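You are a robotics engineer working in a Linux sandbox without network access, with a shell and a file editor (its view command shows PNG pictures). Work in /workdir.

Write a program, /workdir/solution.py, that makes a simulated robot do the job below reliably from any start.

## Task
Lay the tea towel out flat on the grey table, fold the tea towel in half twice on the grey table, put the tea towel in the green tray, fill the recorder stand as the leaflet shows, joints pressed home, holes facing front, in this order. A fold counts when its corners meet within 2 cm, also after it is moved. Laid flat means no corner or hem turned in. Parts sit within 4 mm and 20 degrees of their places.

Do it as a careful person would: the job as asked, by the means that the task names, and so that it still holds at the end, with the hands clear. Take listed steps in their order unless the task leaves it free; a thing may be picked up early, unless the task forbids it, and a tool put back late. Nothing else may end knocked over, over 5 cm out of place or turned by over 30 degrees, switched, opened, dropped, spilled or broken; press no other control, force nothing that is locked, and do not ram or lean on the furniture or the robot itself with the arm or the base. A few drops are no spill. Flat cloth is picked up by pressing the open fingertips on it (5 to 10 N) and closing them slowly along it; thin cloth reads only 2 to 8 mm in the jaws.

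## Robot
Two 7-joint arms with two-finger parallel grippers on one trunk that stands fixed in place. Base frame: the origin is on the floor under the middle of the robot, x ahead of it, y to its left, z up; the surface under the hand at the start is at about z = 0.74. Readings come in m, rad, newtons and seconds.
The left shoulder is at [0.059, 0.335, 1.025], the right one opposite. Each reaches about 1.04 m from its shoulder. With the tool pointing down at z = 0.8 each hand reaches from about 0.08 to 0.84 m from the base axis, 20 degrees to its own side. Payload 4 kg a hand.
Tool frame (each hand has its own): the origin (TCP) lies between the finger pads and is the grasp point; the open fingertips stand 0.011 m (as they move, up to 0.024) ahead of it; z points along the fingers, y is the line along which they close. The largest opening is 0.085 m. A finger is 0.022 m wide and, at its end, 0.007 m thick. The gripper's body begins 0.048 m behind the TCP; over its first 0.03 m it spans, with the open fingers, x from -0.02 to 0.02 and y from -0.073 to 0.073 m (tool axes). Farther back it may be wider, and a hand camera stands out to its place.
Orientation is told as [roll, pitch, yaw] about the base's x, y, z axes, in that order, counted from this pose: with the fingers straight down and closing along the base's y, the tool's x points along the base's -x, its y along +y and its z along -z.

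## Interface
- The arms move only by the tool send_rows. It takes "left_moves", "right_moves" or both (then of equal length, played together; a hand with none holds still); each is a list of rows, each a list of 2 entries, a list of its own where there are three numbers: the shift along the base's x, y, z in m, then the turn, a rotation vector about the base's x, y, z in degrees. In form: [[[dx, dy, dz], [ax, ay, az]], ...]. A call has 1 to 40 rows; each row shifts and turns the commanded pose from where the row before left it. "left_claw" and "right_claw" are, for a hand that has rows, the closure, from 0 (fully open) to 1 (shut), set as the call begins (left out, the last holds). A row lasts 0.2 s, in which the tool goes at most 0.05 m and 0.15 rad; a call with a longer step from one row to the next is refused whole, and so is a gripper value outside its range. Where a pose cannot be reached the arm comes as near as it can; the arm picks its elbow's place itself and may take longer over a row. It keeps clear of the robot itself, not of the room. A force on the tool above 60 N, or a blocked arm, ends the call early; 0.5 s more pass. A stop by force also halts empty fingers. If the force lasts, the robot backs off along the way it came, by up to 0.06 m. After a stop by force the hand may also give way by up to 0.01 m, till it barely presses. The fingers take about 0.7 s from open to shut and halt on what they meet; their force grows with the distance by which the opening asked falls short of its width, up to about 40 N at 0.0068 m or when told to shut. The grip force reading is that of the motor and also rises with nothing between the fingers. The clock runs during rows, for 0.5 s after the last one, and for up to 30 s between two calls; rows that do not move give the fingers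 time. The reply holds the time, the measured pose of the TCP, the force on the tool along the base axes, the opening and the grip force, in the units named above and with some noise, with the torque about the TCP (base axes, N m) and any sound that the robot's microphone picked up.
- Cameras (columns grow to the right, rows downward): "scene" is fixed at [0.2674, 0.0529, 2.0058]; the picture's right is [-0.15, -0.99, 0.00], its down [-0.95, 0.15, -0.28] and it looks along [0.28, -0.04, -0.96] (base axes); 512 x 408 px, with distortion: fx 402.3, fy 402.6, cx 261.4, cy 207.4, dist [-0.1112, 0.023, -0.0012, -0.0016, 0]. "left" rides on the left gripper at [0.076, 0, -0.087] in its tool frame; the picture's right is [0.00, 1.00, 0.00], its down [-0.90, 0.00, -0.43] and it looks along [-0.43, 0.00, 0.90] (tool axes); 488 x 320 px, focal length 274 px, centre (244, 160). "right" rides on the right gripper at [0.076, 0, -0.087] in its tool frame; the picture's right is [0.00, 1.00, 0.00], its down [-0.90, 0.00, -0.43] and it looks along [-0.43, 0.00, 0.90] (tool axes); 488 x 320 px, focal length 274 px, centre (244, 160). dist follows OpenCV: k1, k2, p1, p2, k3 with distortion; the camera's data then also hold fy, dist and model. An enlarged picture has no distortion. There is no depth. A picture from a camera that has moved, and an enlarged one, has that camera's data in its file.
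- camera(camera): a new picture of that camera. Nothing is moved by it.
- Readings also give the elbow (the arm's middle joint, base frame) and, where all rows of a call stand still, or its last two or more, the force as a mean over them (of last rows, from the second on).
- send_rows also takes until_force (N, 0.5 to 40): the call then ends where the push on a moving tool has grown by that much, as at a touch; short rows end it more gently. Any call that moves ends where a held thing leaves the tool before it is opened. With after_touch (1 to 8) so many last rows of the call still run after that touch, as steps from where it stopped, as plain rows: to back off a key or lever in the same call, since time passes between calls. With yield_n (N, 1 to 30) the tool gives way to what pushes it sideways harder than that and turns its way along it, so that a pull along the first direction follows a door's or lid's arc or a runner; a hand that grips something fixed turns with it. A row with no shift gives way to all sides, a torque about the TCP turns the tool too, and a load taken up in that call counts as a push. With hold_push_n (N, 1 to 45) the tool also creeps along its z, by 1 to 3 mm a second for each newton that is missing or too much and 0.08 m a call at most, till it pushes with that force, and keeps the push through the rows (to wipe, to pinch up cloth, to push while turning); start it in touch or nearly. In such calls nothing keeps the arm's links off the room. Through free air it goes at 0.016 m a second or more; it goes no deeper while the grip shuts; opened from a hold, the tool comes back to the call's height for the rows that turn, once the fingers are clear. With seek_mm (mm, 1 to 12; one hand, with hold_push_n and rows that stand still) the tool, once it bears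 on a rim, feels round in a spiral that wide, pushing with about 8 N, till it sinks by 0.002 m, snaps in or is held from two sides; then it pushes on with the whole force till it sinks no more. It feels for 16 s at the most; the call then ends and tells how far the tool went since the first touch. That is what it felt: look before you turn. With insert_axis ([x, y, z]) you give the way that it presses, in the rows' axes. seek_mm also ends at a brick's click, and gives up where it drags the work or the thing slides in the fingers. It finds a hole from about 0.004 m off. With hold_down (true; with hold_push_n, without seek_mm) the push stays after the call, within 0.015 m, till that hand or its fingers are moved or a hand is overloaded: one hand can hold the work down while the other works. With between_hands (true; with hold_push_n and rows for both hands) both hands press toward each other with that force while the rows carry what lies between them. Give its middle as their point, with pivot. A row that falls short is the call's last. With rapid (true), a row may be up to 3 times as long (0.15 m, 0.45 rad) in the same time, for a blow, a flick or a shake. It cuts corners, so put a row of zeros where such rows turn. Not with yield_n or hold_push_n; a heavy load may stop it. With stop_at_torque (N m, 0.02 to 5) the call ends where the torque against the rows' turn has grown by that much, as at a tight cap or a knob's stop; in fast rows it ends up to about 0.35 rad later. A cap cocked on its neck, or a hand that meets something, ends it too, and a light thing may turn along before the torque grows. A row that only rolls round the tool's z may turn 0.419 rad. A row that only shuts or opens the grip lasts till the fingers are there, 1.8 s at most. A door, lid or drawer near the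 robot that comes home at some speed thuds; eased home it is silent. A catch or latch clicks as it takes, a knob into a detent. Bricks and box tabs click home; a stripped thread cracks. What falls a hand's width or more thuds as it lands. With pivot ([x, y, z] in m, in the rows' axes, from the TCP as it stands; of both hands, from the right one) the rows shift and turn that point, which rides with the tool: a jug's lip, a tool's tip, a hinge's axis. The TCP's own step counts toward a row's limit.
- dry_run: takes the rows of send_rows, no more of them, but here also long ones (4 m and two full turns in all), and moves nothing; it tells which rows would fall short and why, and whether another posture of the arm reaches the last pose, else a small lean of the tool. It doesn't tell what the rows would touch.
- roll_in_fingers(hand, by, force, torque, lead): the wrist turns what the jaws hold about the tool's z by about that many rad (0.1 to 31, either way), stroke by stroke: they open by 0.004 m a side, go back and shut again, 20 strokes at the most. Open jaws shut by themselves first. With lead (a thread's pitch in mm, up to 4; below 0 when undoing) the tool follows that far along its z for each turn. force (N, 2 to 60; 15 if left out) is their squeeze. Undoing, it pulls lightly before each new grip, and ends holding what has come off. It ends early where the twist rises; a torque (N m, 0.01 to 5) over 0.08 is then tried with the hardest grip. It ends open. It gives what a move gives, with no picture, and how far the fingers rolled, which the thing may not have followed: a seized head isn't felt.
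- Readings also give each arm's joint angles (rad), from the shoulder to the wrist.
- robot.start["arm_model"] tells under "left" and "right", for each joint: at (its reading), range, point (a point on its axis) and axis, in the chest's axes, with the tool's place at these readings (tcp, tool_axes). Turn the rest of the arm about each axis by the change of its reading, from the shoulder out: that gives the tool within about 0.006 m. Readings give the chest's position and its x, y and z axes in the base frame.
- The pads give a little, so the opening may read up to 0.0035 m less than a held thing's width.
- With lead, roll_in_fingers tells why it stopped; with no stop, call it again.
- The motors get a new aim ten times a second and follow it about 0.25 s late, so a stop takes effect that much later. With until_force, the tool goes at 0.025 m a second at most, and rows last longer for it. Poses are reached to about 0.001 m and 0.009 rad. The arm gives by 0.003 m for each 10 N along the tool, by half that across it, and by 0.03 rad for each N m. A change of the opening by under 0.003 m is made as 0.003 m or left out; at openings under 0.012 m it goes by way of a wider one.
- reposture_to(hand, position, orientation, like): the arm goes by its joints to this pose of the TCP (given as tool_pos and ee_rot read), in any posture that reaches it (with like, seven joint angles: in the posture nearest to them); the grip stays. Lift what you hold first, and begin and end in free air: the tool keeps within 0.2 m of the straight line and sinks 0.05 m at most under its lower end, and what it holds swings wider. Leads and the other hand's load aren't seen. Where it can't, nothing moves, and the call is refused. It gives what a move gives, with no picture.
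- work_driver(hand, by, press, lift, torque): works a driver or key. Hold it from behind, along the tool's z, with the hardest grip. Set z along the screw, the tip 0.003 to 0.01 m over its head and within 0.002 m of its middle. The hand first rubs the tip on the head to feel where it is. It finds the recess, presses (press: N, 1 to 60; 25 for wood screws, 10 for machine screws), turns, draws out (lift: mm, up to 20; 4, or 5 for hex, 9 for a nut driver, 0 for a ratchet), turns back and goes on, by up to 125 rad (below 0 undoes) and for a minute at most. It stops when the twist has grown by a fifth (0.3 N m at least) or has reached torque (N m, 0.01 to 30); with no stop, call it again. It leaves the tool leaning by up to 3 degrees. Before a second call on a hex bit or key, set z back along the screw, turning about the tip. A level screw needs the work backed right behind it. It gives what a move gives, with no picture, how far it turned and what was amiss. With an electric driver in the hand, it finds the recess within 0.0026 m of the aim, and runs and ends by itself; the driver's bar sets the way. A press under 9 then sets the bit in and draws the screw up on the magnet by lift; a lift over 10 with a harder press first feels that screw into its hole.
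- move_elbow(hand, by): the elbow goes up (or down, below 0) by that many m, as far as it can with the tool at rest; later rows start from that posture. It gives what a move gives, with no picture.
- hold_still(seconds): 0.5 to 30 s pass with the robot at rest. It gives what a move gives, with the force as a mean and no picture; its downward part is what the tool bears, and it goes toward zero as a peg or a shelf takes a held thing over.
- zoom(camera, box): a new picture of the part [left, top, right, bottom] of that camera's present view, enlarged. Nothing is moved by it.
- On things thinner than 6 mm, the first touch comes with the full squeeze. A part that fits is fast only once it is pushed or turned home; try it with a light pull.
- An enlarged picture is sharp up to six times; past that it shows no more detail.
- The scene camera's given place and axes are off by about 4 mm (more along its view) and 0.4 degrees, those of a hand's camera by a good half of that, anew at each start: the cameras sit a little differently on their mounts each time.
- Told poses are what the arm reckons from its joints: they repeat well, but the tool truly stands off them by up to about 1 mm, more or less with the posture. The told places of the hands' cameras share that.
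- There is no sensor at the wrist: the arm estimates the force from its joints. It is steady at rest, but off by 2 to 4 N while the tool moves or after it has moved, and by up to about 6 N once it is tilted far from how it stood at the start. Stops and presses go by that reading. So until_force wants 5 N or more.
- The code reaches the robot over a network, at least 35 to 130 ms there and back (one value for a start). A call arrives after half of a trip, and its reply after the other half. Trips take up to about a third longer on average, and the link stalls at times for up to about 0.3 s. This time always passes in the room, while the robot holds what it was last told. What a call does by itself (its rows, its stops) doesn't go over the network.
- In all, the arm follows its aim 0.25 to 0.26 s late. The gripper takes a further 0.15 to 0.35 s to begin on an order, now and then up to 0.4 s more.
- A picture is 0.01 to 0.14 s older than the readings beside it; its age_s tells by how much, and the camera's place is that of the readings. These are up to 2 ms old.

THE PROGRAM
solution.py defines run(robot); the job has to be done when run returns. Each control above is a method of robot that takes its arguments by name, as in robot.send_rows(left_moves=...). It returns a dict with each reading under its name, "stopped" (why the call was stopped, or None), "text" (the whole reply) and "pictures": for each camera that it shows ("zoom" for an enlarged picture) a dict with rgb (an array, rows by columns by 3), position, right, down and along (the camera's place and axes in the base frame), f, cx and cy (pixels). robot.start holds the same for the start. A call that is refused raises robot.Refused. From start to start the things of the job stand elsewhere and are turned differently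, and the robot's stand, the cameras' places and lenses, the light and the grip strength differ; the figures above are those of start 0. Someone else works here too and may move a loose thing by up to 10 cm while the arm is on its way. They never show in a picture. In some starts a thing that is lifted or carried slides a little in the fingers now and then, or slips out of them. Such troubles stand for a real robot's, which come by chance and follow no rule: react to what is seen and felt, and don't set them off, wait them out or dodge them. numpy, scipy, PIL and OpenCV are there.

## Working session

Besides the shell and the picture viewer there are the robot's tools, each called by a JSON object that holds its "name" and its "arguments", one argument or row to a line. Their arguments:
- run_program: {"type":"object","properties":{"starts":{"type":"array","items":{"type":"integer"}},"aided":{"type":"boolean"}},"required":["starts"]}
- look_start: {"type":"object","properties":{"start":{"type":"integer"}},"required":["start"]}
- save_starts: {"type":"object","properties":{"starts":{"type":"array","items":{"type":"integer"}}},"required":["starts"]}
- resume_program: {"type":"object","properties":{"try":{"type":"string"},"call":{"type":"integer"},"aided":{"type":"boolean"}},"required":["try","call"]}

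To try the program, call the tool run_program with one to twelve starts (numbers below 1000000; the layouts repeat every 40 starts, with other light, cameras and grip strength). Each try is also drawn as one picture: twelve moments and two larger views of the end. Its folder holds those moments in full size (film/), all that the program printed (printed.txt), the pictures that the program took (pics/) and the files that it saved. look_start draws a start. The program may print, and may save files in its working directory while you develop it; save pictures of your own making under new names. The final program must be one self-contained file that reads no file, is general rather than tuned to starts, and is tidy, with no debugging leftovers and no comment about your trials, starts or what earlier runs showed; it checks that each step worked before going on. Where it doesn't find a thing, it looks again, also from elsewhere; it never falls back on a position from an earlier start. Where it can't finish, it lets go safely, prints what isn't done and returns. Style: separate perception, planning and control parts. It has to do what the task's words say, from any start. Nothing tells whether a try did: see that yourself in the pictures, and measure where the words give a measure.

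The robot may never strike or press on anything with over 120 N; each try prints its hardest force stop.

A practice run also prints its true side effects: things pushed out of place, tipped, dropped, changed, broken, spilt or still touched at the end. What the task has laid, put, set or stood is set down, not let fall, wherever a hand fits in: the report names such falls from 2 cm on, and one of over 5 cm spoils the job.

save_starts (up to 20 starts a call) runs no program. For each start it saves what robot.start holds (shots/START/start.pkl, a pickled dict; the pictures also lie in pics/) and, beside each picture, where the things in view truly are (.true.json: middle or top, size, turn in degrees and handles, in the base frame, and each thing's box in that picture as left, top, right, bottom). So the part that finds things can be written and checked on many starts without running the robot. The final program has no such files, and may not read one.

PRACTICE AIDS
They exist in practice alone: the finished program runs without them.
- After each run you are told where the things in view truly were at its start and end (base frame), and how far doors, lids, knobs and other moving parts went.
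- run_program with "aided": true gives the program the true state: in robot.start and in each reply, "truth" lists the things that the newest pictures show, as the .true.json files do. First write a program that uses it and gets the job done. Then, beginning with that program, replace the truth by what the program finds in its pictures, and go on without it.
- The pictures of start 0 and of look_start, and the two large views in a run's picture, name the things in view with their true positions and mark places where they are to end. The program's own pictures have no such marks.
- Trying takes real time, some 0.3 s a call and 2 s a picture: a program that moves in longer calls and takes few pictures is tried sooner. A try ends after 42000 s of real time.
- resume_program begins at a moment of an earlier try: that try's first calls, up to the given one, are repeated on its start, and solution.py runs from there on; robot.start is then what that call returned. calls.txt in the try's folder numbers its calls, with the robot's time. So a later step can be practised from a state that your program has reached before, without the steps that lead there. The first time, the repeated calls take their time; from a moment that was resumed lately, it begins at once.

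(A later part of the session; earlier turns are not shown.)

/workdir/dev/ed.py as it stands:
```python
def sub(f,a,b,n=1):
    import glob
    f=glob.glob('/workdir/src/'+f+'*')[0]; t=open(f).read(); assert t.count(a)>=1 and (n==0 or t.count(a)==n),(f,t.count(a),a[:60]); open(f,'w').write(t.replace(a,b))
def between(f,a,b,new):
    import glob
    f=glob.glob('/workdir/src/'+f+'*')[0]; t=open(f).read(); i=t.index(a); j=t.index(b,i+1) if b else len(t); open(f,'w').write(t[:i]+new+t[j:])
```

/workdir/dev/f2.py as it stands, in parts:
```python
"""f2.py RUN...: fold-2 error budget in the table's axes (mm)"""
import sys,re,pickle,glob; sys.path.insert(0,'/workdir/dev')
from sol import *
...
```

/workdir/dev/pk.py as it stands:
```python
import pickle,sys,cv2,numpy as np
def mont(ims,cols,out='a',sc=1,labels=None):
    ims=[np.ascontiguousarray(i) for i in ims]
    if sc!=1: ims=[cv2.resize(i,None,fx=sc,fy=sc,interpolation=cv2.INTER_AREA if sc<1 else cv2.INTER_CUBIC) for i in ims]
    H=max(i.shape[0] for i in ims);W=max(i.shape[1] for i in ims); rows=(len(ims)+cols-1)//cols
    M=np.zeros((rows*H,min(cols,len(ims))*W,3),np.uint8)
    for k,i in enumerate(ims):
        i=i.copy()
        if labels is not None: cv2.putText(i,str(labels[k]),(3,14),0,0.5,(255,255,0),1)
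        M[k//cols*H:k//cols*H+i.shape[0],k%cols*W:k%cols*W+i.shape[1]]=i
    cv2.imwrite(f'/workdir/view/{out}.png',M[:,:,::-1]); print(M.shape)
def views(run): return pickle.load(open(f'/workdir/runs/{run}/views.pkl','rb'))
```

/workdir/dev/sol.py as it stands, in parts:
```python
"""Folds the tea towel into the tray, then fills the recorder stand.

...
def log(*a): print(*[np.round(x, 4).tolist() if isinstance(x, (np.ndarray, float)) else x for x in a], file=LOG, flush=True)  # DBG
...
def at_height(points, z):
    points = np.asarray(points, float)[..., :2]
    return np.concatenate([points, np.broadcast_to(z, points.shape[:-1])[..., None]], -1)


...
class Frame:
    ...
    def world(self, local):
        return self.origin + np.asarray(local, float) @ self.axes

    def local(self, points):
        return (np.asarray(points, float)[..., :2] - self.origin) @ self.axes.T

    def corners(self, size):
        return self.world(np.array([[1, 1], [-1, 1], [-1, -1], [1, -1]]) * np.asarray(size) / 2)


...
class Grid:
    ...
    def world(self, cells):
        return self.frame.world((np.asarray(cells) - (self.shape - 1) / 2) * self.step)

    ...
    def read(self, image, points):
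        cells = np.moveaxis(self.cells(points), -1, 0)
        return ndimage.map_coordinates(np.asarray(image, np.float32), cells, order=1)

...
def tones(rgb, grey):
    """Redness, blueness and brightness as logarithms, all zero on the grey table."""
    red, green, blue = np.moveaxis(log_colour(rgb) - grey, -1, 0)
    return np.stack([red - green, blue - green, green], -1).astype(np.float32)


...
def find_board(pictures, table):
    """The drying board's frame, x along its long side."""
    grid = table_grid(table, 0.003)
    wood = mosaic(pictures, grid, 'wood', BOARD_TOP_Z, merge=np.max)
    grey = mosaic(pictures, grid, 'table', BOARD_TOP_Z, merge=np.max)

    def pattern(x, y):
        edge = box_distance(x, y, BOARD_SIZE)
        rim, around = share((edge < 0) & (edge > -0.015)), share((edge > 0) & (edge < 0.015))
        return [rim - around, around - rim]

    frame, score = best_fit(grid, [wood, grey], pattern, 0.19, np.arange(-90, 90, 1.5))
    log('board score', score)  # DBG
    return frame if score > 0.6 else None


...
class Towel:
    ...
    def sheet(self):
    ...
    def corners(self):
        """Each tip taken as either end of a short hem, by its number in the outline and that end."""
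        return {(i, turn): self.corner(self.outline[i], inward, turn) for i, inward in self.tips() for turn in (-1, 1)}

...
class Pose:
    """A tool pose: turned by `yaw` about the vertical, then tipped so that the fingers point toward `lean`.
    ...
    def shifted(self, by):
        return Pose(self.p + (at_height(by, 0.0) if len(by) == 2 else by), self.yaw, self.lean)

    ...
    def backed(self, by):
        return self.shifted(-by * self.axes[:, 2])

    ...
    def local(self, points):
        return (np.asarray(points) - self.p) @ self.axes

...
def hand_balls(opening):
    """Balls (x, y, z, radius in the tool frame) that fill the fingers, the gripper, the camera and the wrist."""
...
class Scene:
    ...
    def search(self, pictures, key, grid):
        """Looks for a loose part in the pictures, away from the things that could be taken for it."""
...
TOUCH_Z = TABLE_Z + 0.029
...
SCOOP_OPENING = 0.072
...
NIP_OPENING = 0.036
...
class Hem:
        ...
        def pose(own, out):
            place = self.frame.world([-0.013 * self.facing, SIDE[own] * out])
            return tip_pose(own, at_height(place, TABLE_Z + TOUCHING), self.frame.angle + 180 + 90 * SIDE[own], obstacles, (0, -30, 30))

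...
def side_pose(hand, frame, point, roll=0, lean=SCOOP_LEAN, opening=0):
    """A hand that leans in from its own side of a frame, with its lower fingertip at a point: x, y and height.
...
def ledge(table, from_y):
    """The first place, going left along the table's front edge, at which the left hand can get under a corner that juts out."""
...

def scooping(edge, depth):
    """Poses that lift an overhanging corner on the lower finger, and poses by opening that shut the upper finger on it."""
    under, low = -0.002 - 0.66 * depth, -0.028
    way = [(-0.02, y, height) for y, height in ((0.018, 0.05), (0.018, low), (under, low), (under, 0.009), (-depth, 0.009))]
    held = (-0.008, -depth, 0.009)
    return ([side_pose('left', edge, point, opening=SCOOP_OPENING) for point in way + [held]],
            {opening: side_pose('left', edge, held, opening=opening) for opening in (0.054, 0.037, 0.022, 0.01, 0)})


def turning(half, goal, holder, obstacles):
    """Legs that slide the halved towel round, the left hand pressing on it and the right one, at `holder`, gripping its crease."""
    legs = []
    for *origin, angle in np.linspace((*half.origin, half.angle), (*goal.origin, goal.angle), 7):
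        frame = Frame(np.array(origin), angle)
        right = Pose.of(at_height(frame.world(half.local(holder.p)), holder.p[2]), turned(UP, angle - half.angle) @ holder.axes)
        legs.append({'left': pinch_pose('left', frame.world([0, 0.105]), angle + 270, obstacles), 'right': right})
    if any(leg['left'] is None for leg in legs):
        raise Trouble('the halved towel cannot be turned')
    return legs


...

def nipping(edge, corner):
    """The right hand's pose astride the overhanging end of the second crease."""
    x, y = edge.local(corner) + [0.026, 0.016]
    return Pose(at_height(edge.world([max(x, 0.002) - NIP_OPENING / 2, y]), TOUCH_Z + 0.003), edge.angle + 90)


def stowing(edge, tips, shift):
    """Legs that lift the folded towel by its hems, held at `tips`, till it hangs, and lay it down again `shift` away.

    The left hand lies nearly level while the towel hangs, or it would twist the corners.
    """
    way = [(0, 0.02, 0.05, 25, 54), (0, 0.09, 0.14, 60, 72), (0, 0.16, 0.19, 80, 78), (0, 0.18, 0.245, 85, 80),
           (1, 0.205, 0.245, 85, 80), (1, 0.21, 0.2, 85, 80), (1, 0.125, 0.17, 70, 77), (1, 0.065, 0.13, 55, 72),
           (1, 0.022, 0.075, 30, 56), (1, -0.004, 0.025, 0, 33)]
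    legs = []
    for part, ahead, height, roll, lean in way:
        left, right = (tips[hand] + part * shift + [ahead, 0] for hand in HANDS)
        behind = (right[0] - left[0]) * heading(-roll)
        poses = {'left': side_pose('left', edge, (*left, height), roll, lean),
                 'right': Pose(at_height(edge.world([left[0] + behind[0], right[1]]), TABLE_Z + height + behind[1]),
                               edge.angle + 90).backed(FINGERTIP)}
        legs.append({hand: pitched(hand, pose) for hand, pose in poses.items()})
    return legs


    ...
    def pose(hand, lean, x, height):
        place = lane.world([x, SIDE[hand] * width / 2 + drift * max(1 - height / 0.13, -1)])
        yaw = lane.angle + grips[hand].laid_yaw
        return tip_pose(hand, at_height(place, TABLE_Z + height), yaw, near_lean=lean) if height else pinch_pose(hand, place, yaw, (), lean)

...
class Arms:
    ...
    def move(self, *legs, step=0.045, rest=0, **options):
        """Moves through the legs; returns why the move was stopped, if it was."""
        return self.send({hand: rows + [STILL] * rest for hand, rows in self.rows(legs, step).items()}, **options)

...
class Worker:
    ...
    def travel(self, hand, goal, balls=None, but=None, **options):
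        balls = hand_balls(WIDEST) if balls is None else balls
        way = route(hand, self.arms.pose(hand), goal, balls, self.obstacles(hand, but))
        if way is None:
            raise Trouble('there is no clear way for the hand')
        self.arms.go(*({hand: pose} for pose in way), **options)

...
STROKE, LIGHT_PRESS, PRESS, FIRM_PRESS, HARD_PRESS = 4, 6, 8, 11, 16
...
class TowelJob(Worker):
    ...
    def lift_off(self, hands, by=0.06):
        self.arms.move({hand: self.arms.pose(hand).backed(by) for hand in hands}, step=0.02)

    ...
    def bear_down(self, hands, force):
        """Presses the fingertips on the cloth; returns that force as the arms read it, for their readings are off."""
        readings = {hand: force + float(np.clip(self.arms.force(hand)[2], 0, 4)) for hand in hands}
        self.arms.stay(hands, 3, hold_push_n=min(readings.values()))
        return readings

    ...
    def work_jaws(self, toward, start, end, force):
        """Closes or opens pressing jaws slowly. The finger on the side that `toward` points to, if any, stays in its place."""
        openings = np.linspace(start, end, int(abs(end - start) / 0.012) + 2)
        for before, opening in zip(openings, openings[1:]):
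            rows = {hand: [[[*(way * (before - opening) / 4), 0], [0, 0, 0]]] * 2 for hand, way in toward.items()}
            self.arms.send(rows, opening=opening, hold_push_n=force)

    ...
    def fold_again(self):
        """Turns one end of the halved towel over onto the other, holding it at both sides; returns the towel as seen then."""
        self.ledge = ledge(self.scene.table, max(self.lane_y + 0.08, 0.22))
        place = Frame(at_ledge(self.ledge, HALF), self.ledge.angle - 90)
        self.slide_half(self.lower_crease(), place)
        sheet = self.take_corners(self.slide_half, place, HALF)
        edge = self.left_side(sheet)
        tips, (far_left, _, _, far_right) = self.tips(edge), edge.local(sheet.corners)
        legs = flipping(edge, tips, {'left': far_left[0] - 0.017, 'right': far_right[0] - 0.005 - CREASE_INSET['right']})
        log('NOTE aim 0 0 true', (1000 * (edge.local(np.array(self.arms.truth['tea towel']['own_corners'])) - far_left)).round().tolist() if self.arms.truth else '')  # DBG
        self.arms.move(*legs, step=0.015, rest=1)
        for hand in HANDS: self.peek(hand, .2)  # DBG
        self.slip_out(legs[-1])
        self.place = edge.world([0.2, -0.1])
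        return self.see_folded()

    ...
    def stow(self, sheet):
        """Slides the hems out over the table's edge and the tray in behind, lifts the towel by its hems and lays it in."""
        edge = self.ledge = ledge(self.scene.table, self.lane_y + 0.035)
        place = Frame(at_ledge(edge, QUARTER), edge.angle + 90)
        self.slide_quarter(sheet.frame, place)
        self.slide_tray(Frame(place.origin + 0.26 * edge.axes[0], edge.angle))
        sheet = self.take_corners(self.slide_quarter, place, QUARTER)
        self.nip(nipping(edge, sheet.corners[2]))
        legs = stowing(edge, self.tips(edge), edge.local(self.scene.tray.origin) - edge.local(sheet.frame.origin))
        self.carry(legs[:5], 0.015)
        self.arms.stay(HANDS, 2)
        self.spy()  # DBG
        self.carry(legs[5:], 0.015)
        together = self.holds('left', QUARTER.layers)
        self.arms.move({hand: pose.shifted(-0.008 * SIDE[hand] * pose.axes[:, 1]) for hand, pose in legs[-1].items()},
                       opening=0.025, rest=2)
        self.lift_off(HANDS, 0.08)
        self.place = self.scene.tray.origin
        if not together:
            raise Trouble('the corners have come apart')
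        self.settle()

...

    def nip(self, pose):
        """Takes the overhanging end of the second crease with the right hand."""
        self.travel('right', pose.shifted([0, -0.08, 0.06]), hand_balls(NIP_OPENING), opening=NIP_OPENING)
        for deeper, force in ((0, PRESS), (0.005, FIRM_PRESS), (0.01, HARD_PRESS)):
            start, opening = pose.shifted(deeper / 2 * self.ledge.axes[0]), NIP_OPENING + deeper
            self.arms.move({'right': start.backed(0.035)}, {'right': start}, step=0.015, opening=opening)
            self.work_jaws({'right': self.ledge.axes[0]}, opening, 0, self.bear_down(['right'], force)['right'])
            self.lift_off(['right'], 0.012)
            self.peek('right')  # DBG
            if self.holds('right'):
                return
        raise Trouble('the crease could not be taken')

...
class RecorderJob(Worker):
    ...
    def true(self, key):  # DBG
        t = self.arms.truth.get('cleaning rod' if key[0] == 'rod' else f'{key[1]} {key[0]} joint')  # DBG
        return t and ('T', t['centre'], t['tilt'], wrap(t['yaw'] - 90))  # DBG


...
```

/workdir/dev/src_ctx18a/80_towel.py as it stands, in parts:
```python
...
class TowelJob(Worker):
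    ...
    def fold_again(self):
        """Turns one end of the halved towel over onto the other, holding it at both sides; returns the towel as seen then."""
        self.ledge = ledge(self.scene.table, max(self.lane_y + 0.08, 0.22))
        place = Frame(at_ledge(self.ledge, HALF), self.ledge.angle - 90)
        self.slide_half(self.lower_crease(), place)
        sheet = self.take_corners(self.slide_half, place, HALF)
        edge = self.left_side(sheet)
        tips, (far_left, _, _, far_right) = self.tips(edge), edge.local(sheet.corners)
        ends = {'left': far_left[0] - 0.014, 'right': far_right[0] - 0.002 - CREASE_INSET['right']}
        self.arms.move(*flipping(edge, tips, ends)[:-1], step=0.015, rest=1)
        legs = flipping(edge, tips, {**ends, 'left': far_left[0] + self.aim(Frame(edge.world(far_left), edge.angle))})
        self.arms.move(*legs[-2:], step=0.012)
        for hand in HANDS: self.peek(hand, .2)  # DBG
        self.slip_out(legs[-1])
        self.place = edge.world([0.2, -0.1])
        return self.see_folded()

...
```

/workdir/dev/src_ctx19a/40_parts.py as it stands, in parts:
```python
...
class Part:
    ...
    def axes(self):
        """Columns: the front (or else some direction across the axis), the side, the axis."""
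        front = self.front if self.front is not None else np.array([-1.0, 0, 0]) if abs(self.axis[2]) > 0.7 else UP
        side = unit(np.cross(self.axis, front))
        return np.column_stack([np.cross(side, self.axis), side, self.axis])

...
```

```bash
cd /workdir; cat src/65_grasps.py src/55_scene.py
```

```text
GRIP_HEIGHT = {'rod': 0.195, 'foot': 0.052, 'middle': 0.137, 'head': 0.098}
LYING_GRIP_HEIGHTS = {'rod': [0.192, 0.14, 0.09, 0.04], 'foot': [0.047, 0.03, 0.016], 'middle': [0.11, 0.08, 0.05], 'head': [0.065, 0.088, 0.04]}
FIT_DEPTH = {'rod': 0.024, 'foot': 0.034, 'middle': 0.016, 'head': 0.016}
TIP_AHEAD = 0.024
MOST_LEAN = 52
LEAST_ROOM, AMPLE_ROOM = 0.002, 0.014


@dataclass(eq=False)
class Transfer:
    """The hand's poses for taking a part and for setting it on its target."""
    take: Pose
    put: Pose
    opening: float
    target: Part
    room: float
    seats: bool = False


def carried(part, start, end):
    """Where a held part is once the hand has gone from one pose to another."""
    return part.moved(end.p - start.p, end.axes @ start.axes.T, start.p)


def bringing(pose, part, target, near_yaw=180.0):
    """The pose in which a hand that holds the part in `pose` has it on the target."""
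    if part.front is None or target.front is None:
        turn = Rotation.align_vectors([target.axis], [part.axis])[0].as_matrix()
    else:
        turn = target.axes @ part.axes.T
    return Pose.of(target.base + turn @ (pose.p - part.base), turn @ pose.axes, near_yaw)


def loaded_balls(pose, part):
    """The hand's balls with those of the part that it holds."""
    heights = np.linspace(0.005, part.length - 0.005, 14)
    return np.vstack([hand_balls(0.03), np.column_stack([pose.local(part.at(heights)), part.radius(heights)])])


def grasp_poses(part):
    """Poses whose jaws close across the part."""
    if part.upright:
        heights, yaws, leans = [GRIP_HEIGHT[part.kind]], range(0, 360, 10), (0, -6, 6, -12, 12, -20, 20, -30, 30, -42, 42)
    else:
        part = replace(part, front=None)
        heights, yaws, leans = LYING_GRIP_HEIGHTS[part.kind], (-10, 0, 10, 170, 180, 190), range(-120, 121, 10)
    for height, yaw, lean in itertools.product(heights, yaws, leans):
        axes = part.axes @ Pose(np.zeros(3), yaw, heading(yaw) * lean).axes
        depth = 0.019
        if not part.upright:
            corner = 0.011 * abs(axes[2, 0]) + (part.radius(height) + 0.015) * abs(axes[2, 1])
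            depth = (axis_height(part, height) - 0.0015 - corner) / max(-axes[2, 2], 1e-6)
        if depth > (-0.005 if part.kind == 'rod' and height > 0.18 and yaw % 180 == 0 else 0.001) and axes[2, 2] < -0.5:
            for depth in (depth, 0.003) if not part.upright and lean in (-90, 90) and depth > 0.006 else (depth,):
                yield unwound('right', Pose.of(part.at(height), axes).backed(TIP_AHEAD - min(depth, 0.019)))


def axis_height(part, along):
    """How high the axis of a lying part is above the table."""
    radii = PROFILES[part.kind][1]
    return np.interp(along, (0, 0.176), radii[[0, -1]]) if part.kind == 'rod' else radii.max()


def hover_pose(transfer):
    """Above the target and a little aside, so that the camera sees both it and the part in the hand."""
    put = transfer.put
    return put.shifted(UP * (FIT_DEPTH[transfer.target.kind] + 0.04)).shifted(-0.022 * unit(put.axes[:2, 0]))


def pressing(scene, seat, yaw_now):
    """A pose with the fingertips above a part that stands too high on its seat."""
    for yaw in sorted(range(60, 301, 20), key=lambda yaw: abs(yaw - yaw_now)):
        pose = tip_pose('right', seat.top, yaw, scene.obstacles((seat.kind, seat.colour)), (0, -30, 30))
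        if pose:
            return tip_pose('right', seat.top + (FIT_DEPTH[seat.kind] + 0.012) * UP, yaw, ways=(0, -30, 30))
    raise Trouble('there is no room to press it home')


def jaw_opening(part):
    return 2 * PROFILES[part.kind][1].max() + (0.014 if part.upright else 0.008)


def things_about(scene, part):
    """The two walls, and then what is near the part or reaches up to the arm."""
    things, places = scene.obstacles(but=(part.kind, part.colour)), np.array([part.base, part.top, part.base + 0.7 * UP])
    return things[:2] + [thing for thing in things[2:] if (thing.distance(places) < [0.25, 0.25, 0.6]).any()]


def room_at(poses, balls, things):
    """The hand's clearance in the poses, as far as more of it matters; below zero if the arm cannot get there."""
    if length(poses[0].lean) > MOST_LEAN or not (in_reach('right', poses[0]) and in_reach('right', poses[-1])) \
            or clearance(np.array([[*poses[0].backed(WRIST_TO_TCP + 0.04).p, 0.095]]), things[:2]) < 0 \
            or clearance(forearm_balls('right', poses[0], 0.08), things[2:]) < 0.012:
        return -1.0
    balls = np.concatenate([placed(balls, pose) for pose in poses])
    return min(clearance(balls, things), AMPLE_ROOM) if min(balls[:, 2] - balls[:, 3]) > TABLE_Z - 0.006 else -1.0


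def plan_putting(scene, part, take, targets):
    """The best way to set a part, held in the pose `take`, on one of the targets; None if there is none."""
    options, balls = [], hand_balls(jaw_opening(part))
    for target in targets:
        first, things = bringing(take, part, target), things_about(scene, target)
        for spin in range(0, 360, 20) if target.upright and (part.front is None or target.front is None) else (0,):
            turn = turned(UP, spin)
            put = unwound('right', Pose.of(target.base + turn @ (first.p - target.base), turn @ first.axes))
            transfer = Transfer(take, put, jaw_opening(part), target, 0.0)
            transfer.room = room_at([put.shifted(-0.005 * UP), put.shifted(0.02 * UP), hover_pose(transfer)], balls, things)
            if transfer.room > LEAST_ROOM:
                options.append(transfer)
    return max(options, key=lambda option: option.room - 0.00001 * option.put.turn_to(take), default=None)


def clear_grasps(scene, part):
    """The poses in which the part can be taken, each after its clearance."""
    balls, things = hand_balls(jaw_opening(part)), things_about(scene, part)
    takes = [(room_at([take.shifted(UP * rise) for rise in (0, 0.025, 0.05, 0.075)], balls, things), take)
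             for take in grasp_poses(part)]
    return [(room, take) for room, take in takes if room > LEAST_ROOM and clearance(placed(balls, take), [part]) > LEAST_ROOM]


def plan_transfer(scene, part, takes, targets, yaw_now):
    """The roomiest and most upright way to bring the part onto one of the targets; None if there is none."""
    def cost(take, put):
        looks_away = part.upright and put.axes[2, 0] < -0.25
        return 0.0002 * max(length(take.lean), length(put.lean)) + 0.00001 * abs(take.yaw - yaw_now) + 0.003 * looks_away

    best_mark, best = -np.inf, None
    for room, take in sorted(takes, key=lambda option: cost(option[1], option[1]) - option[0]):
        if room - cost(take, take) <= best_mark + 0.001:
            break
        transfer = plan_putting(scene, part, take, targets)
        if transfer and min(room, transfer.room) - cost(take, transfer.put) > best_mark:
            best = replace(transfer, room=min(room, transfer.room))
            best_mark = best.room - cost(take, best.put)
    return best


def free_spots(scene, part, lying=False):
    """The part stood or laid on open places of the table, where it can be taken anew."""
    places = Grid(scene.table, TABLE_SIZE - 0.16, 0.03).points.reshape(-1, 2)
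    places = places[np.abs(np.linalg.norm(places - SHOULDER['right'][:2], axis=1) - 0.53) < 0.13]
    room = np.array([thing.distance(at_height(places, TABLE_Z + 0.01)) for thing in scene.obstacles((part.kind, part.colour))])
    room = np.minimum(room[:2].min(0) - 0.13, room[2:].min(0))
    order = np.argsort(0.2 * np.linalg.norm(places - SHOULDER['right'][:2], axis=1) - np.minimum(room, 0.13))
    spots = [places[i] for i in order[:12:3] if room[i] > 0.04]
    if not lying:
        return [Part(part.kind, part.colour, at_height(place, TABLE_Z)) for place in spots]
    axes = [at_height(heading(angle), 0.0) for angle in range(15, 360, 30)]
    return [Part(part.kind, part.colour, at_height(place, TABLE_Z + PROFILES[part.kind][1].max()) - axis * part.length / 2, axis)
            for place in spots[:2] for axis in axes]


def plan_next_move(scene, part, yaw_now, to_seat=True):
    """The transfer onto the part's seat; else one that stands it up; else one that lays it where it is easier to take."""
    takes, rod = clear_grasps(scene, part), part.kind == 'rod'
    seat = [scene.seat(part.kind, part.colour)] if to_seat else []
    if rod or (part.upright and part.front is not None):
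        transfer = plan_transfer(scene, part, takes, seat, yaw_now)
        if transfer:
            return replace(transfer, seats=True)
    goals = seat if rod else free_spots(scene, part)
    transfer = plan_transfer(scene, part, takes, goals, yaw_now)
    if part.upright or not takes or (transfer and transfer.room > 0.6 * max(room for room, _ in takes)):
        return transfer
    for spot in free_spots(scene, part, lying=True):
        laying = plan_transfer(scene, part, takes, [spot], yaw_now)
        if laying and laying.room > 0.6 * max(room for room, _ in takes):
            onward = plan_transfer(scene, spot, clear_grasps(scene, spot), goals[:2], yaw_now)
            if onward and onward.room > 0.008:
                return laying
    return transfer

SEAT_Z = {'rod': STAND_TOP_Z, 'foot': STAND_TOP_Z, 'middle': STAND_TOP_Z + 0.046, 'head': STAND_TOP_Z + 0.202}
LEAFLET_ORDER = [('rod', 'orange')] + [(kind, colour) for kind in ('foot', 'middle', 'head') for colour in COLOURS]


@dataclass(eq=False)
class Scene:
    """What is known of the things on the table."""
    table: Frame
    tray: Frame
    leaflet: Frame
    stand: Frame
    board: Frame
    loose: dict = field(default_factory=dict)
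    fitted: list = field(default_factory=list)

    def seat(self, kind, colour):
        """The part as it sits in the stand."""
        return Part(kind, colour, at_height(self.stand.world([SEAT_X[colour], 0]), SEAT_Z[kind]),
                    front=None if kind == 'rod' else at_height(-heading(self.stand.angle), 0.0))

    def support(self, place):
        """The height of the table, or of the board or stand that lies on it there."""
        for frame, size, top in ((self.board, BOARD_SIZE, BOARD_TOP_Z), (self.stand, STAND_SIZE, STAND_TOP_Z)):
            if box_distance(*frame.local(place), size) < 0.008:
                return top
        return TABLE_Z

    def parts(self, but=None):
        known = {**self.loose, **{key: self.seat(*key) for key in self.fitted}}
        return [part for key, part in known.items() if key != but]

    def search(self, pictures, key, grid):
        """Looks for a loose part in the pictures, away from the things that could be taken for it."""
        places = grid.points.reshape(-1, 2)
        allowed = (box_distance(*self.leaflet.local(places).T, LEAFLET_SIZE) > -0.02) \
            & (box_distance(*self.table.local(places).T, TABLE_SIZE) < 0)
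        for other in self.parts(key) + stand_discs(self.stand):
            if other.colour == key[1]:
                allowed &= other.distance(at_height(places, other.middle[2])) > 0.008
        return find_part(pictures, *key, grid, allowed.reshape(grid.shape), self.support)

    def obstacles(self, but=None):
        """All that a hand has to keep clear of, save the table top and the thing named."""
        things = room_blocks(self.table) + self.parts(but) + [
            Tent(self.leaflet, LEAFLET_SIZE, TABLE_Z + LEAFLET_HEIGHT), Block(self.stand, STAND_SIZE, STAND_TOP_Z),
            Block(self.board, BOARD_SIZE, BOARD_TOP_Z if self.loose or self.fitted else BOARD_TOP_Z + 0.21)]
        things += [Part('peg', 'black', at_height(self.stand.world([x, 0]), STAND_TOP_Z + 0.006)) for x in SEAT_X.values()]
        things += [Part('peg', 'wood', at_height(self.board.world([x, y]), BOARD_TOP_Z))
                   for x in np.arange(-2, 3) * 0.064 for y in (-0.034, 0.034)]
        return things + ([Block(self.tray, TRAY_SIZE, TRAY_RIM_Z)] if but != 'tray' else [])
```

```bash
cd /workdir; cat > dev/rs.py <<'E'
import glob,re,sys
n=0
for f in sorted(glob.glob('/workdir/runs/'+(sys.argv[1] if len(sys.argv)>1 else '')+'*/log.txt')):
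    L=open(f).read().splitlines()
    if not any(l.startswith('FIT') for l in L): continue
    n+=1; key=None; ev=[]
    for i,l in enumerate(L):
        if l.startswith('FIT'): key=''.join(re.findall(r"'(\w\w)",l))
        if key and l.startswith('   #') and ('left the tool' in l or 'thud' in l): ev.append(key+l.split()[0]+re.search(r'<(\[.*?\])',l)[1].replace(' ','').replace('0.','.'))
    und=[l for l in L if l.startswith('NOTE [')]
    if ev: print(f.split('/')[-2],ev[:4],re.findall(r'the (\w+ \w+) is not in the stand \((.*?)\)',und[-1])[:1] if und else '?')
print(n)
E
python dev/rs.py; sed -n 1,272p src/50_reach.py | sed -n '1,135p'
```

```text
030_start51 ['micr#160[.4631,-.0803,.9601]', 'micr#161[.46,-.082,1.0082]', 'hecr#200[.4595,-.0826,1.0402]'] ?
095_start150 ['focr#515[.5276,-.159,.8876]'] []
095_start154 ['roor#277[.694,.0366,1.1219]', 'roor#417[.6514,-.4335,.898]'] [('orange rod', 'stopped in row 6 (right hand')]
096_start41 ['hecr#540[.6967,-.3517,1.1086]'] [('cream head', 'stopped in row 4 (right hand')]
097_start55 ['here#753[.4767,-.2046,1.1912]', 'here#754[.4043,-.3047,1.0483]'] [('red head', 'it is not where it was seen')]
097_start64 ['hecr#563[.6133,-.3746,1.1181]'] []
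100_start179 ['hebl#779[.5238,-.2522,1.0675]'] []
100_start182 ['mibl#363[.551,-.1918,.9995]', 'hebl#468[.3694,.0735,.87]'] [('blue head', 'there is no room to take it')]
50

# ============================================================================
# Planning
# ============================================================================

SHOULDER = {'left': np.array([0.06, 0.335, 1.025]), 'right': np.array([0.06, -0.335, 1.025])}
UPPER_ARM, FOREARM, WRIST_TO_TCP = 0.421, 0.314, 0.31
WIDEST = 0.0853
CAMERA_IN_TOOL = np.array([0.076, 0.0, -0.087])
CAMERA_TILT = 25.5
DOWN_AXES = np.diag([-1.0, 1.0, -1.0])


def lean_matrix(lean):
    return turned([lean[1], -lean[0], 0], 1)


class Pose:
    """A tool pose: turned by `yaw` about the vertical, then tipped so that the fingers point toward `lean`.

    The length of `lean` is the angle from straight down. At yaw 180 the camera is on the far side.
    """

    def __init__(self, p, yaw=180.0, lean=(0, 0)):
        self.p, self.yaw, self.lean = np.array(p, float), float(yaw), np.array(lean, float)
        self.axes = lean_matrix(self.lean) @ turned(UP, self.yaw) @ DOWN_AXES

    @staticmethod
    def of(p, axes, near_yaw=180.0):
        lean = unit(axes[:2, 2]) * np.degrees(np.arccos(np.clip(-axes[2, 2], -1, 1)))
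        upright = lean_matrix(lean).T @ axes @ DOWN_AXES
        return Pose(p, near_yaw + wrap(bearing(upright[:, 0]) - near_yaw), lean)

    def shifted(self, by):
        return Pose(self.p + (at_height(by, 0.0) if len(by) == 2 else by), self.yaw, self.lean)

    def at_z(self, z):
        return Pose(at_height(self.p, z), self.yaw, self.lean)

    def backed(self, by):
        return self.shifted(-by * self.axes[:, 2])

    def toward(self, other, t):
        return Pose(self.p + t * (other.p - self.p), self.yaw + t * (other.yaw - self.yaw),
                    self.lean + t * (other.lean - self.lean))

    def turn_to(self, other):
        return abs(other.yaw - self.yaw) + length(other.lean - self.lean)

    def world(self, points):
        return self.p + np.asarray(points) @ self.axes.T

    def local(self, points):
        return (np.asarray(points) - self.p) @ self.axes

    def __repr__(s): return f'<{np.round(s.p, 4).tolist()} y{s.yaw:.0f} l{length(s.lean):.0f}@{bearing(s.lean):.0f}>'  # DBG


def middle_yaw(hand, pose):
    """The yaw at which the last wrist joint is in the middle of its range."""
    return 180 + bearing(pose.backed(WRIST_TO_TCP).p - SHOULDER[hand])


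def wrist_span(hand, pose):
    return length(pose.backed(WRIST_TO_TCP).p - SHOULDER[hand])


def forearm_to(wrist):
    """The direction of the forearm, elbow up, for a wrist that far from its shoulder."""
    span, along = length(wrist), unit(wrist)
    foot = (UPPER_ARM ** 2 - FOREARM ** 2 + span ** 2) / (2 * span)
    return unit((span - foot) * along - np.sqrt(UPPER_ARM ** 2 - foot ** 2) * unit(UP - along[2] * along))


def in_reach(hand, pose, twist=158):
    """Whether the arm gets to the pose elbow up, with room in its joints.

    The wrist has to stay bent downward: where it straightens, the elbow swings out sideways.
    """
    wrist = pose.p - WRIST_TO_TCP * pose.axes[:, 2] - SHOULDER[hand]
    near_trunk = wrist[0] < 0.08 + 0.1 * max(0, -SIDE[hand] * wrist[1])
    if near_trunk or not 0.31 < length(wrist) < 0.71 or abs(pose.yaw - 180 - bearing(wrist)) > twist:
        return False
    forearm, outward = forearm_to(wrist), at_height(unit(wrist[:2]), 0.0)
    under = forearm[2] * outward - (forearm @ outward) * UP
    return forearm @ pose.axes[:, 2] > np.cos(np.radians(108)) and under @ pose.axes[:, 2] > 0.2


def eased(hand, pose, way=None, most=50):
    """The pose, leaned no more than the arm needs: along `way`, else along the line from the shoulder."""
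    way = unit((pose.p - SHOULDER[hand])[:2]) if way is None else way
    options = (Pose(pose.p, pose.yaw, pose.lean + way * lean) for lean in sorted(range(-most, most + 1, 2), key=abs))
    return next((option for option in options if in_reach(hand, option, twist=np.inf)), None)


def unwound(hand, pose):
    """The same pose with its yaw inside the last joint's range."""
    middle = middle_yaw(hand, pose)
    return Pose(pose.p, middle + wrap(pose.yaw - middle), pose.lean)


def eye(target, yaw, tilt, distance):
    """The pose whose camera looks at the target along `yaw`, `tilt` away from straight down."""
    pose = Pose(np.zeros(3), yaw, heading(yaw) * (tilt - CAMERA_TILT))
    sight = lean_matrix(heading(yaw) * tilt) @ -UP
    return pose.shifted(np.asarray(target) - sight * distance - pose.world(CAMERA_IN_TOOL))


def finger_reach(opening):
    """How far the fingertips stand ahead of the TCP."""
    return np.sqrt(0.0571 ** 2 - (opening / 2 - 0.0051) ** 2) - 0.032


def hand_balls(opening):
    """Balls (x, y, z, radius in the tool frame) that fill the fingers, the gripper, the camera and the wrist."""
    inner, tip = opening / 2, finger_reach(opening)
    links = [((inner + 0.0035, tip - 0.0035), (inner + 0.008, tip - 0.04), 0.011, 0.004),
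             ((inner + 0.008, tip - 0.04), (inner + 0.0255, tip - 0.051), 0.0135, 0.007),
             ((inner + 0.0255, tip - 0.051), (0.062, -0.08), 0.0135, 0.007),
             ((inner + 0.008, tip - 0.046), (0.0132, -0.077), 0.0195, 0.007)]
    balls = [(x, side * y, z, radius) for start, end, half_width, radius in links for y, z in np.linspace(start, end, 5)
             for x in np.linspace(radius - half_width, half_width - radius, 3) for side in (1, -1)]
    balls += [(0, y, -0.1, 0.034) for y in (-0.012, 0.012)] + [(0, 0, z, 0.046) for z in np.arange(-0.33, -0.12, 0.025)]
    balls += [(x, y, -0.102, 0.02) for x in (-0.038, 0.055, 0.08) for y in (-0.012, 0.012)]
    return np.array(balls)


def forearm_balls(hand, pose, swing=0.0):
    """Balls that fill the forearm, and the room that it takes if the elbow swings aside by that much."""
    wrist = pose.backed(WRIST_TO_TCP).p
    return np.array([[*(wrist - far * forearm_to(wrist - SHOULDER[hand])), 0.046 + swing * far / FOREARM]
                     for far in np.arange(0, FOREARM, 0.04)])


def placed(balls, pose):
```

```bash
cd /workdir; python - <<'E'
import sys; sys.path.insert(0,'/workdir/dev')
from pk import *
for r,name in (('095_start154','cleaning rod'),('096_start41','cream head joint'),('097_start55','red head joint'),('097_start64','cream head joint'),('095_start150','cream foot joint')):
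    V=views(r); last=None; out=[]
    for v in V:
        t=v['truth'].get(name)
        if t and (last is None or np.abs(np.array(t['centre'])-last).max()>.03): last=np.array(t['centre']); out.append(f"#{v['call']}{t['centre']}t{t['tilt']}".replace(' ','').replace('0.','.'))
    T=V[-1]['truth']; print(r,*out,'end',V[-1]['call'],'stand',T['recorder stand']['centre'],'board',T['drying board']['centre'],'table',T['grey table'].get('top') or T['grey table'].get('centre'))
E
for r in 095_start154 096_start41 097_start55; do grep -h TROUBLE runs/$r/log.txt | cut -c1-70 | uniq -c; cat runs/$r/printed.txt | head -3; done; grep -B3 -A3 "^   #363 " runs/100_start182/log.txt | cut -c1-200
```

```text
095_start154 #9[.748,-.296,.855]t4 #279[.609,-.212,.758]t91 end 800 stand [0.635, -0.15, 0.765] board [0.614, -0.289, 0.759] table [0.687, 0.036, 0.74]
096_start41 #8[.697,-.352,.811]t0 #543[.774,-.299,.755]t89 #568[.499,-.082,.755]t89 end 572 stand [0.625, -0.255, 0.765] board [0.639, -0.395, 0.759] table [0.724, -0.016, 0.74]
097_start55 #12[.507,-.337,.811]t0 #755[.473,.009,.015]t89 end 1164 stand [0.463, -0.125, 0.765] board [0.491, -0.367, 0.759] table [0.624, 0.025, 0.74]
097_start64 #11[.614,-.374,.811]t0 #570[.631,-.306,.76]t96 #600[.4,.048,.755]t89 #619[.46,.052,.801]t0 #634[.442,-.146,1.076]t0 #646[.422,-.139,1.019]t0 end 651 stand [0.527, -0.132, 0.765] board [0.557, -0.418, 0.759] table [0.628, 0.0, 0.74]
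095_start150 #7[.56,-.233,.781]t0 #518[.519,-.18,.754]t91 #542[.536,.077,.754]t91 #573[.504,-.103,.861]t0 #582[.482,-.102,.787]t1 end 739 stand [0.587, -0.104, 0.765] board [0.633, -0.287, 0.759] table [0.76, 0.059, 0.74]
      1 TROUBLE the corners do not meet
      1 TROUBLE it is not in the fingers
      1 TROUBLE it is not where it was seen
      1 TROUBLE stopped in row 6 (right hand): the held thing left the tool; t
      9 TROUBLE it is not where it was seen
Not done: the towel does not lie folded in the tray (the corners do not meet)
Not done: the orange rod is not in the stand (stopped in row 6 (right hand): the held thing left the tool; the commanded pose is now the measured one)
Not done: the blue middle is not in the stand (it is not where it was seen)
      1 TROUBLE it has been moved
      1 TROUBLE stopped in row 6 (right hand): the held thing left the tool; t
      1 TROUBLE stopped in row 4 (right hand): the arm was blocked (forearm on
Not done: the cream head is not in the stand (stopped in row 4 (right hand): the arm was blocked (forearm on something outside); the commanded pose is now the measured one)
      1 TROUBLE the corners have come apart
      1 TROUBLE the towel does not lie flat
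      1 TROUBLE stopped in row 13 (right hand): the held thing left the tool; 
     11 TROUBLE it is not where it was seen
Not done: the towel does not lie folded in the tray (the towel does not lie flat)
Not done: the red head is not in the stand (it is not where it was seen)
   #360 t817 r<[0.5636, -0.2844, 0.8903] y337 l0@-68> F[0.8, -0.4, 2.4] g0.0372 e[0.31, -0.36, 1.36] 12  
   #361 t818 r<[0.5637, -0.2844, 0.8906] y337 l0@-68> F[0.7, -0.5, 2.7] g0.0232 e[0.31, -0.36, 1.36]  
   #362 t819 r<[0.5635, -0.2843, 0.9364] y337 l0@-68> F[0.7, 0.2, -0.1] g0.0232 e[0.29, -0.36, 1.38]  
   #363 t821 r<[0.551, -0.1918, 0.9995] y345 l0@-50> F[1.3, -0.7, 1.0] g0.0 e[0.28, -0.32, 1.39] thud  the held thing left the tool; the commanded pose 
TROUBLE stopped in row 6 (right hand): the held thing left the tool; the commanded pose is now the measured one
   #364 t822 r<[0.5509, -0.1917, 1.0594] y345 l1@-39> F[1.6, 0.0, -0.7] g0.0 e[0.26, -0.32, 1.39]  
FIT ('middle', 'blue')
```

```bash
cd /workdir; sed -n '135,272p' src/50_reach.py
```

```text
def placed(balls, pose):
    return np.column_stack([pose.world(balls[:, :3]), balls[:, 3]])


@dataclass(eq=False)
class Block:
    """An upright box to keep clear of."""
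    frame: Frame
    size: np.ndarray
    top: float

    def distance(self, points):
        return outside(*(np.abs(self.frame.local(points)) - np.asarray(self.size) / 2).T, points[:, 2] - self.top)


class Tent(Block):
    """A folded card that stands on its two long edges."""

    def distance(self, points):
        x, y = np.abs(self.frame.local(points)).T
        slope = unit([self.top - TABLE_Z, self.size[0] / 2])
        return outside(x * slope[0] + (points[:, 2] - self.top) * slope[1] - 0.01, y - self.size[1] / 2 - 0.01,
                       points[:, 2] - self.top)


class OtherHand:
    """The hand that stays where it is, with the margin that the robot keeps from it."""

    def __init__(self, pose):
        self.balls = placed(np.array([(0, 0, z, 0.085) for z in np.arange(-0.33, 0, 0.05)] + [(0.06, 0, -0.1, 0.07)]), pose)

    def distance(self, points):
        return (np.linalg.norm(points[:, None] - self.balls[:, :3], axis=2) - self.balls[:, 3]).min(1)


def clearance(balls, obstacles):
    return min((float((thing.distance(balls[:, :3]) - balls[:, 3]).min()) for thing in obstacles), default=1.0)


def room_blocks(table):
    """The walls behind and to the right of the table, and the robot's own stand."""
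    return [Block(Frame(table.world([TABLE_SIZE[0] / 2 + 0.5, 0]), table.angle), (1, 4), 3),
            Block(Frame(table.world([0, -TABLE_SIZE[1] / 2 - 0.5]), table.angle), (4, 1), 3),
            Block(Frame(np.zeros(2), 0), (0.35, 0.94), 0.75)]


class Chain:
    """An arm's joints, for foreseeing where its elbow goes."""

    def __init__(self, model, chest):
        self.zero, self.axes = np.array(model['at']), np.array(model['axis'], float)
        self.points = np.vstack([model['point'], model['tcp']]) + chest

    def joints(self, angles):
        points, axes = self.points.copy(), self.axes.copy()
        for i, angle in enumerate(np.degrees(angles - self.zero)):
            turn = turned(axes[i], angle)
            points[i + 1:] = points[i] + (points[i + 1:] - points[i]) @ turn.T
            axes[i + 1:] = axes[i + 1:] @ turn.T
        return points, axes

    def jacobian(self, angles):
        points, axes = self.joints(angles)
        return np.vstack([np.cross(axes, points[7] - points[:7]).T, axes.T])

    def safe_rows(self, angles, rows, walls):
        """How many of the rows can run before the elbow has swung too far aside or toward a wall."""
        angles = np.array(angles, float)
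        for count, (shift, turn) in enumerate(rows):
            for _ in range(2):
                angles += np.linalg.pinv(self.jacobian(angles), 0.01) @ np.r_[shift, np.radians(turn)] / 2
            shoulder, elbow, wrist = self.joints(angles)[0][[1, 3, 5]]
            aside = unit(np.cross(UP, wrist - shoulder))
            swing = (elbow - shoulder) @ aside
            room, best = (clearance(np.array([[*place, 0]]), walls) for place in (elbow, elbow - swing * aside))
            if abs(swing) > 0.15 or abs(angles[2]) > 0.8 or room < min(0.11, best - 0.025):
                return count
        return len(rows)

    def untwisting(self, angles):
        """Postures, all with the same tool pose, that take the twist out of the upper arm and so raise the elbow."""
        angles, count, postures = np.array(angles, float), int(abs(angles[2]) / 0.45) + 1, []
        step = -angles[2] / count / 10
        for _ in range(count):
            for _ in range(10):
                jacobian = self.jacobian(angles)
                angles += np.insert(np.linalg.pinv(np.delete(jacobian, 2, 1), 0.01) @ (-step * jacobian[:, 2]), 2, step)
            postures.append(angles.copy())
        return postures

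    def raising(self, angles):
        """Postures that raise the elbow; a shoulder that stands the other way round has to swing over for it."""
        postures = self.untwisting(angles)
        if all(self.joints(posture)[0][3, 2] > self.joints(angles)[0][3, 2] - 0.02 for posture in postures):
            return postures
        return self.untwisting(np.r_[wrap(np.array(angles[:3]) * [1, -1, 1] + [np.pi, 0, np.pi], np.pi), angles[3:]])[-1:]


def way_clearance(poses, balls, obstacles):
    """The least clearance along straight legs between poses."""
    steps = [a.toward(b, t) for a, b in zip(poses, poses[1:])
             for t in np.linspace(0, 1, int(length(b.p - a.p) / 0.012 + a.turn_to(b) / 8) + 2)]
    return clearance(np.concatenate([placed(balls, pose) for pose in steps]), obstacles)


def route(hand, start, goal, balls, obstacles):
    """Poses that lead up, across and down to the goal, no higher than need be; None if there is no way."""
    def climb(pose, z):
        return [eased(hand, pose.at_z(level)) for level in np.linspace(pose.p[2], z, int((z - pose.p[2]) / 0.09) + 2)[1:]]

    walls = obstacles[:2]
    beside_wall = min(clearance(placed(balls, pose), walls) for pose in (start, goal))
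    for bulge in (0, 0.1):
        for z in np.arange(max(start.p[2], goal.p[2]), 1.35, 0.025):
            up, down = climb(start, z), climb(goal, z)
            if None in up + down:
                break
            ends = [pose.shifted([0, bulge]) for pose in (up[-1], down[-1])]
            across = [eased(hand, ends[0].toward(ends[1], t)) for t in (np.linspace(0, 1, 5) if bulge else (0.25, 0.5, 0.75))]
            level = [up[-1], *across, down[-1]]
            if None not in across and way_clearance(level, balls, obstacles[2:]) > 0.022 \
                    and way_clearance(level, balls, walls) > min(0.022, beside_wall - 0.003):
                return [*up, *across, *down[::-1], goal]
    return None


def viewpoint(hand, target, yaw, tilt, distance, obstacles, screens=()):
    """A clear, reachable camera pose near the one asked for, with no screen before the target; None if there is none."""
    changes = sorted(itertools.product(range(-40, 41, 10), range(-30, 21, 5), range(0, 21, 4)),
                     key=lambda c: abs(c[0]) + 2 * abs(c[1]) + 2 * c[2])
    balls = hand_balls(WIDEST)
    for more_yaw, more_tilt, farther in changes:
        pose = unwound(hand, eye(target, yaw + more_yaw, tilt + more_tilt, distance + farther / 100))
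        sight = np.column_stack([np.linspace(target, pose.world(CAMERA_IN_TOOL), 30)[2:], np.full(28, 0.012)])
        if in_reach(hand, pose) and clearance(placed(balls, pose), obstacles) > 0.03 and clearance(sight, screens) > 0:
            return pose
    return None
```

```bash
cd /workdir; python - <<'E'
import sys; sys.path.insert(0,'dev')
from ed import *
between('60_cloth','def scooping(','def turning(','''def scooping(edge, depth):
    """Poses that lift an overhanging corner on the lower finger, and poses by opening that shut the upper finger on it.

    The cloth clings to the finger, which would bunch it up by going far in over the table.
    """
    held = (-0.015, -depth, 0.009)
    way = [(-0.02, y, height) for y, height in ((0.018, 0.05), (0.018, -0.031), (0.003 - depth, -0.031), (0.003 - depth, 0.004))]
    return ([side_pose('left', edge, point, opening=SCOOP_OPENING) for point in way + [held]],
            {opening: side_pose('left', edge, held, opening=opening) for opening in (0.054, 0.037, 0.022, 0.01, 0)})


''')
sub('80_towel',"far_left[0] - 0.017","far_left[0] - 0.014")
between('60_cloth','def nipping(','def stowing(','''def nipping(edge, corner):
    """The right hand's pose astride the overhanging end of the second crease, and by how much that end juts out too far."""
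    x, y = edge.local(corner) + [0.026, 0.016]
    return Pose(at_height(edge.world([max(x, 0.002) - NIP_OPENING / 2, y]), TOUCH_Z + 0.003), edge.angle + 90), max(-0.002 - x, 0)


''')
sub('80_towel',"self.nip(nipping(edge, sheet.corners[2]))","self.nip(*nipping(edge, sheet.corners[2]))")
between('80_towel','    def nip(',"            self.lift_off(['right'], 0.012)",'''    def nip(self, pose, excess):
        """Takes the overhanging end of the second crease with the right hand; an end that droops is first drawn in."""
        inward = self.ledge.axes[0]
        self.travel('right', pose.shifted([0, -0.08, 0.06]), hand_balls(NIP_OPENING), opening=NIP_OPENING)
        for draw, force in ((excess, PRESS), (0.003, FIRM_PRESS), (0.006, FIRM_PRESS), (0.008, HARD_PRESS)):
            start, opening = pose.shifted(-draw / 2 * inward), NIP_OPENING + draw
            self.arms.move({'right': start.backed(0.035)}, {'right': start}, step=0.015, opening=opening)
            reading = self.bear_down(['right'], force)['right']
            if draw:
                self.arms.move({'right': self.arms.pose('right').shifted(draw * inward)}, step=0.004, hold_push_n=reading)
            self.work_jaws({'right': inward}, opening, 0, reading)
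''')
E
sed -n 1,75p src/40_parts.py; grep -n "^STAND\|^BOARD\|^LEAFLET\|^SEAT_X" src/*.py
```

```text
# Height and radius in mm along each kind of turned part, from its lower end.
PROFILES = {
    'rod': [(0, 2.6), (170, 2.6), (176, 6.4), (210, 6.4)],
    'foot': [(0, 15.5), (4, 15.3), (14, 11.7), (27, 10.3), (37, 12.3), (45, 14), (54, 13.5), (62, 14.3)],
    'middle': [(0, 8), (15.9, 8), (16, 10.2), (156, 11.7), (156.1, 9), (171, 9)],
    'head': [(0, 15), (5, 15.6), (15, 15.4), (24, 12.5), (85, 13.3), (93, 15), (99, 15.8), (108, 13.5), (122, 7.5)],
    'disc': [(0, 22), (0.5, 22)],
    'peg': [(0, 5), (28, 5)],
}
PROFILES = {kind: np.array(profile).T / 1000 for kind, profile in PROFILES.items()}
HOLE_HEIGHTS = {'foot': [0.047], 'middle': [0.029, 0.048, 0.067, 0.09, 0.11, 0.131], 'head': [0.079]}
HOLE_WIDTH = {'foot': 0.005, 'middle': 0.005, 'head': 0.01}
SEEN = 0.3


@dataclass(eq=False)
class Part:
    """A turned part; `front` is the way its holes face, where that is known."""
    kind: str
    colour: str
    base: np.ndarray
    axis: np.ndarray = field(default_factory=UP.copy)
    front: np.ndarray = None

    @property
    def length(self):
        return PROFILES[self.kind][0, -1]

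    @property
    def upright(self):
        return self.axis[2] > 0.97

    @property
    def middle(self):
        return self.at(self.length / 2)

    @property
    def top(self):
        return self.at(self.length)

    @property
    def axes(self):
        """Columns: the front (or else some direction across the axis), the side, the axis."""
        front = self.front if self.front is not None else np.array([-1.0, 0, 0]) if abs(self.axis[2]) > 0.7 else UP
        side = unit(np.cross(self.axis, front))
        return np.column_stack([np.cross(side, self.axis), side, self.axis])

    def at(self, height):
        return self.base + np.asarray(height)[..., None] * self.axis

    def radius(self, height):
        return np.interp(height, *PROFILES[self.kind])

    def moved(self, shift, turn=np.eye(3), about=None):
        about = self.middle if about is None else about
        return replace(self, base=about + turn @ (self.base - about) + shift, axis=turn @ self.axis,
                       front=None if self.front is None else turn @ self.front)

    def distance(self, points):
        height = (points - self.base) @ self.axis
        across = np.linalg.norm(points - self.at(height), axis=1)
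        return outside(across - self.radius(height), np.abs(height - self.length / 2) - self.length / 2)

    def outline(self, camera):
        """Points on the part's outline as seen from the camera's place, and the outward direction at each."""
        height = (camera - self.base) @ self.axis
        toward = camera - self.at(height)
        near, side = unit(toward), unit(np.cross(self.axis, toward))
        heights = np.linspace(0.003, self.length - 0.003, 12 if self.length > 0.01 else 0)
        radii = self.radius(heights)[:, None]
        grazing = np.minimum(radii / length(toward), 0.95)
        normals = [grazing * near + way * np.sqrt(1 - grazing ** 2) * side for way in (1, -1)]
        points = [self.at(heights) + radii * normal for normal in normals]
        arc = np.radians(np.linspace(-65, 65, 6))[:, None]
src/20_scene.py:112:LEAFLET_SIZE = np.array([0.2, 0.42])
src/20_scene.py:113:LEAFLET_HEIGHT = 0.27
src/20_scene.py:134:STAND_SIZE = np.array([0.27, 0.07])
src/20_scene.py:135:STAND_TOP_Z = TABLE_Z + 0.016
src/20_scene.py:137:SEAT_X = {'cream': -0.105, 'red': -0.03, 'blue': 0.045, 'orange': 0.112}
src/20_scene.py:158:BOARD_SIZE = np.array([0.31, 0.115])
src/20_scene.py:159:BOARD_TOP_Z = TABLE_Z + 0.01
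src/55_scene.py:3:LEAFLET_ORDER = [('rod', 'orange')] + [(kind, colour) for kind in ('foot', 'middle', 'head') for colour in COLOURS]
src/80_towel.py:3:STANDBY = Pose([0.42, -0.37, 1.1], 180)
```

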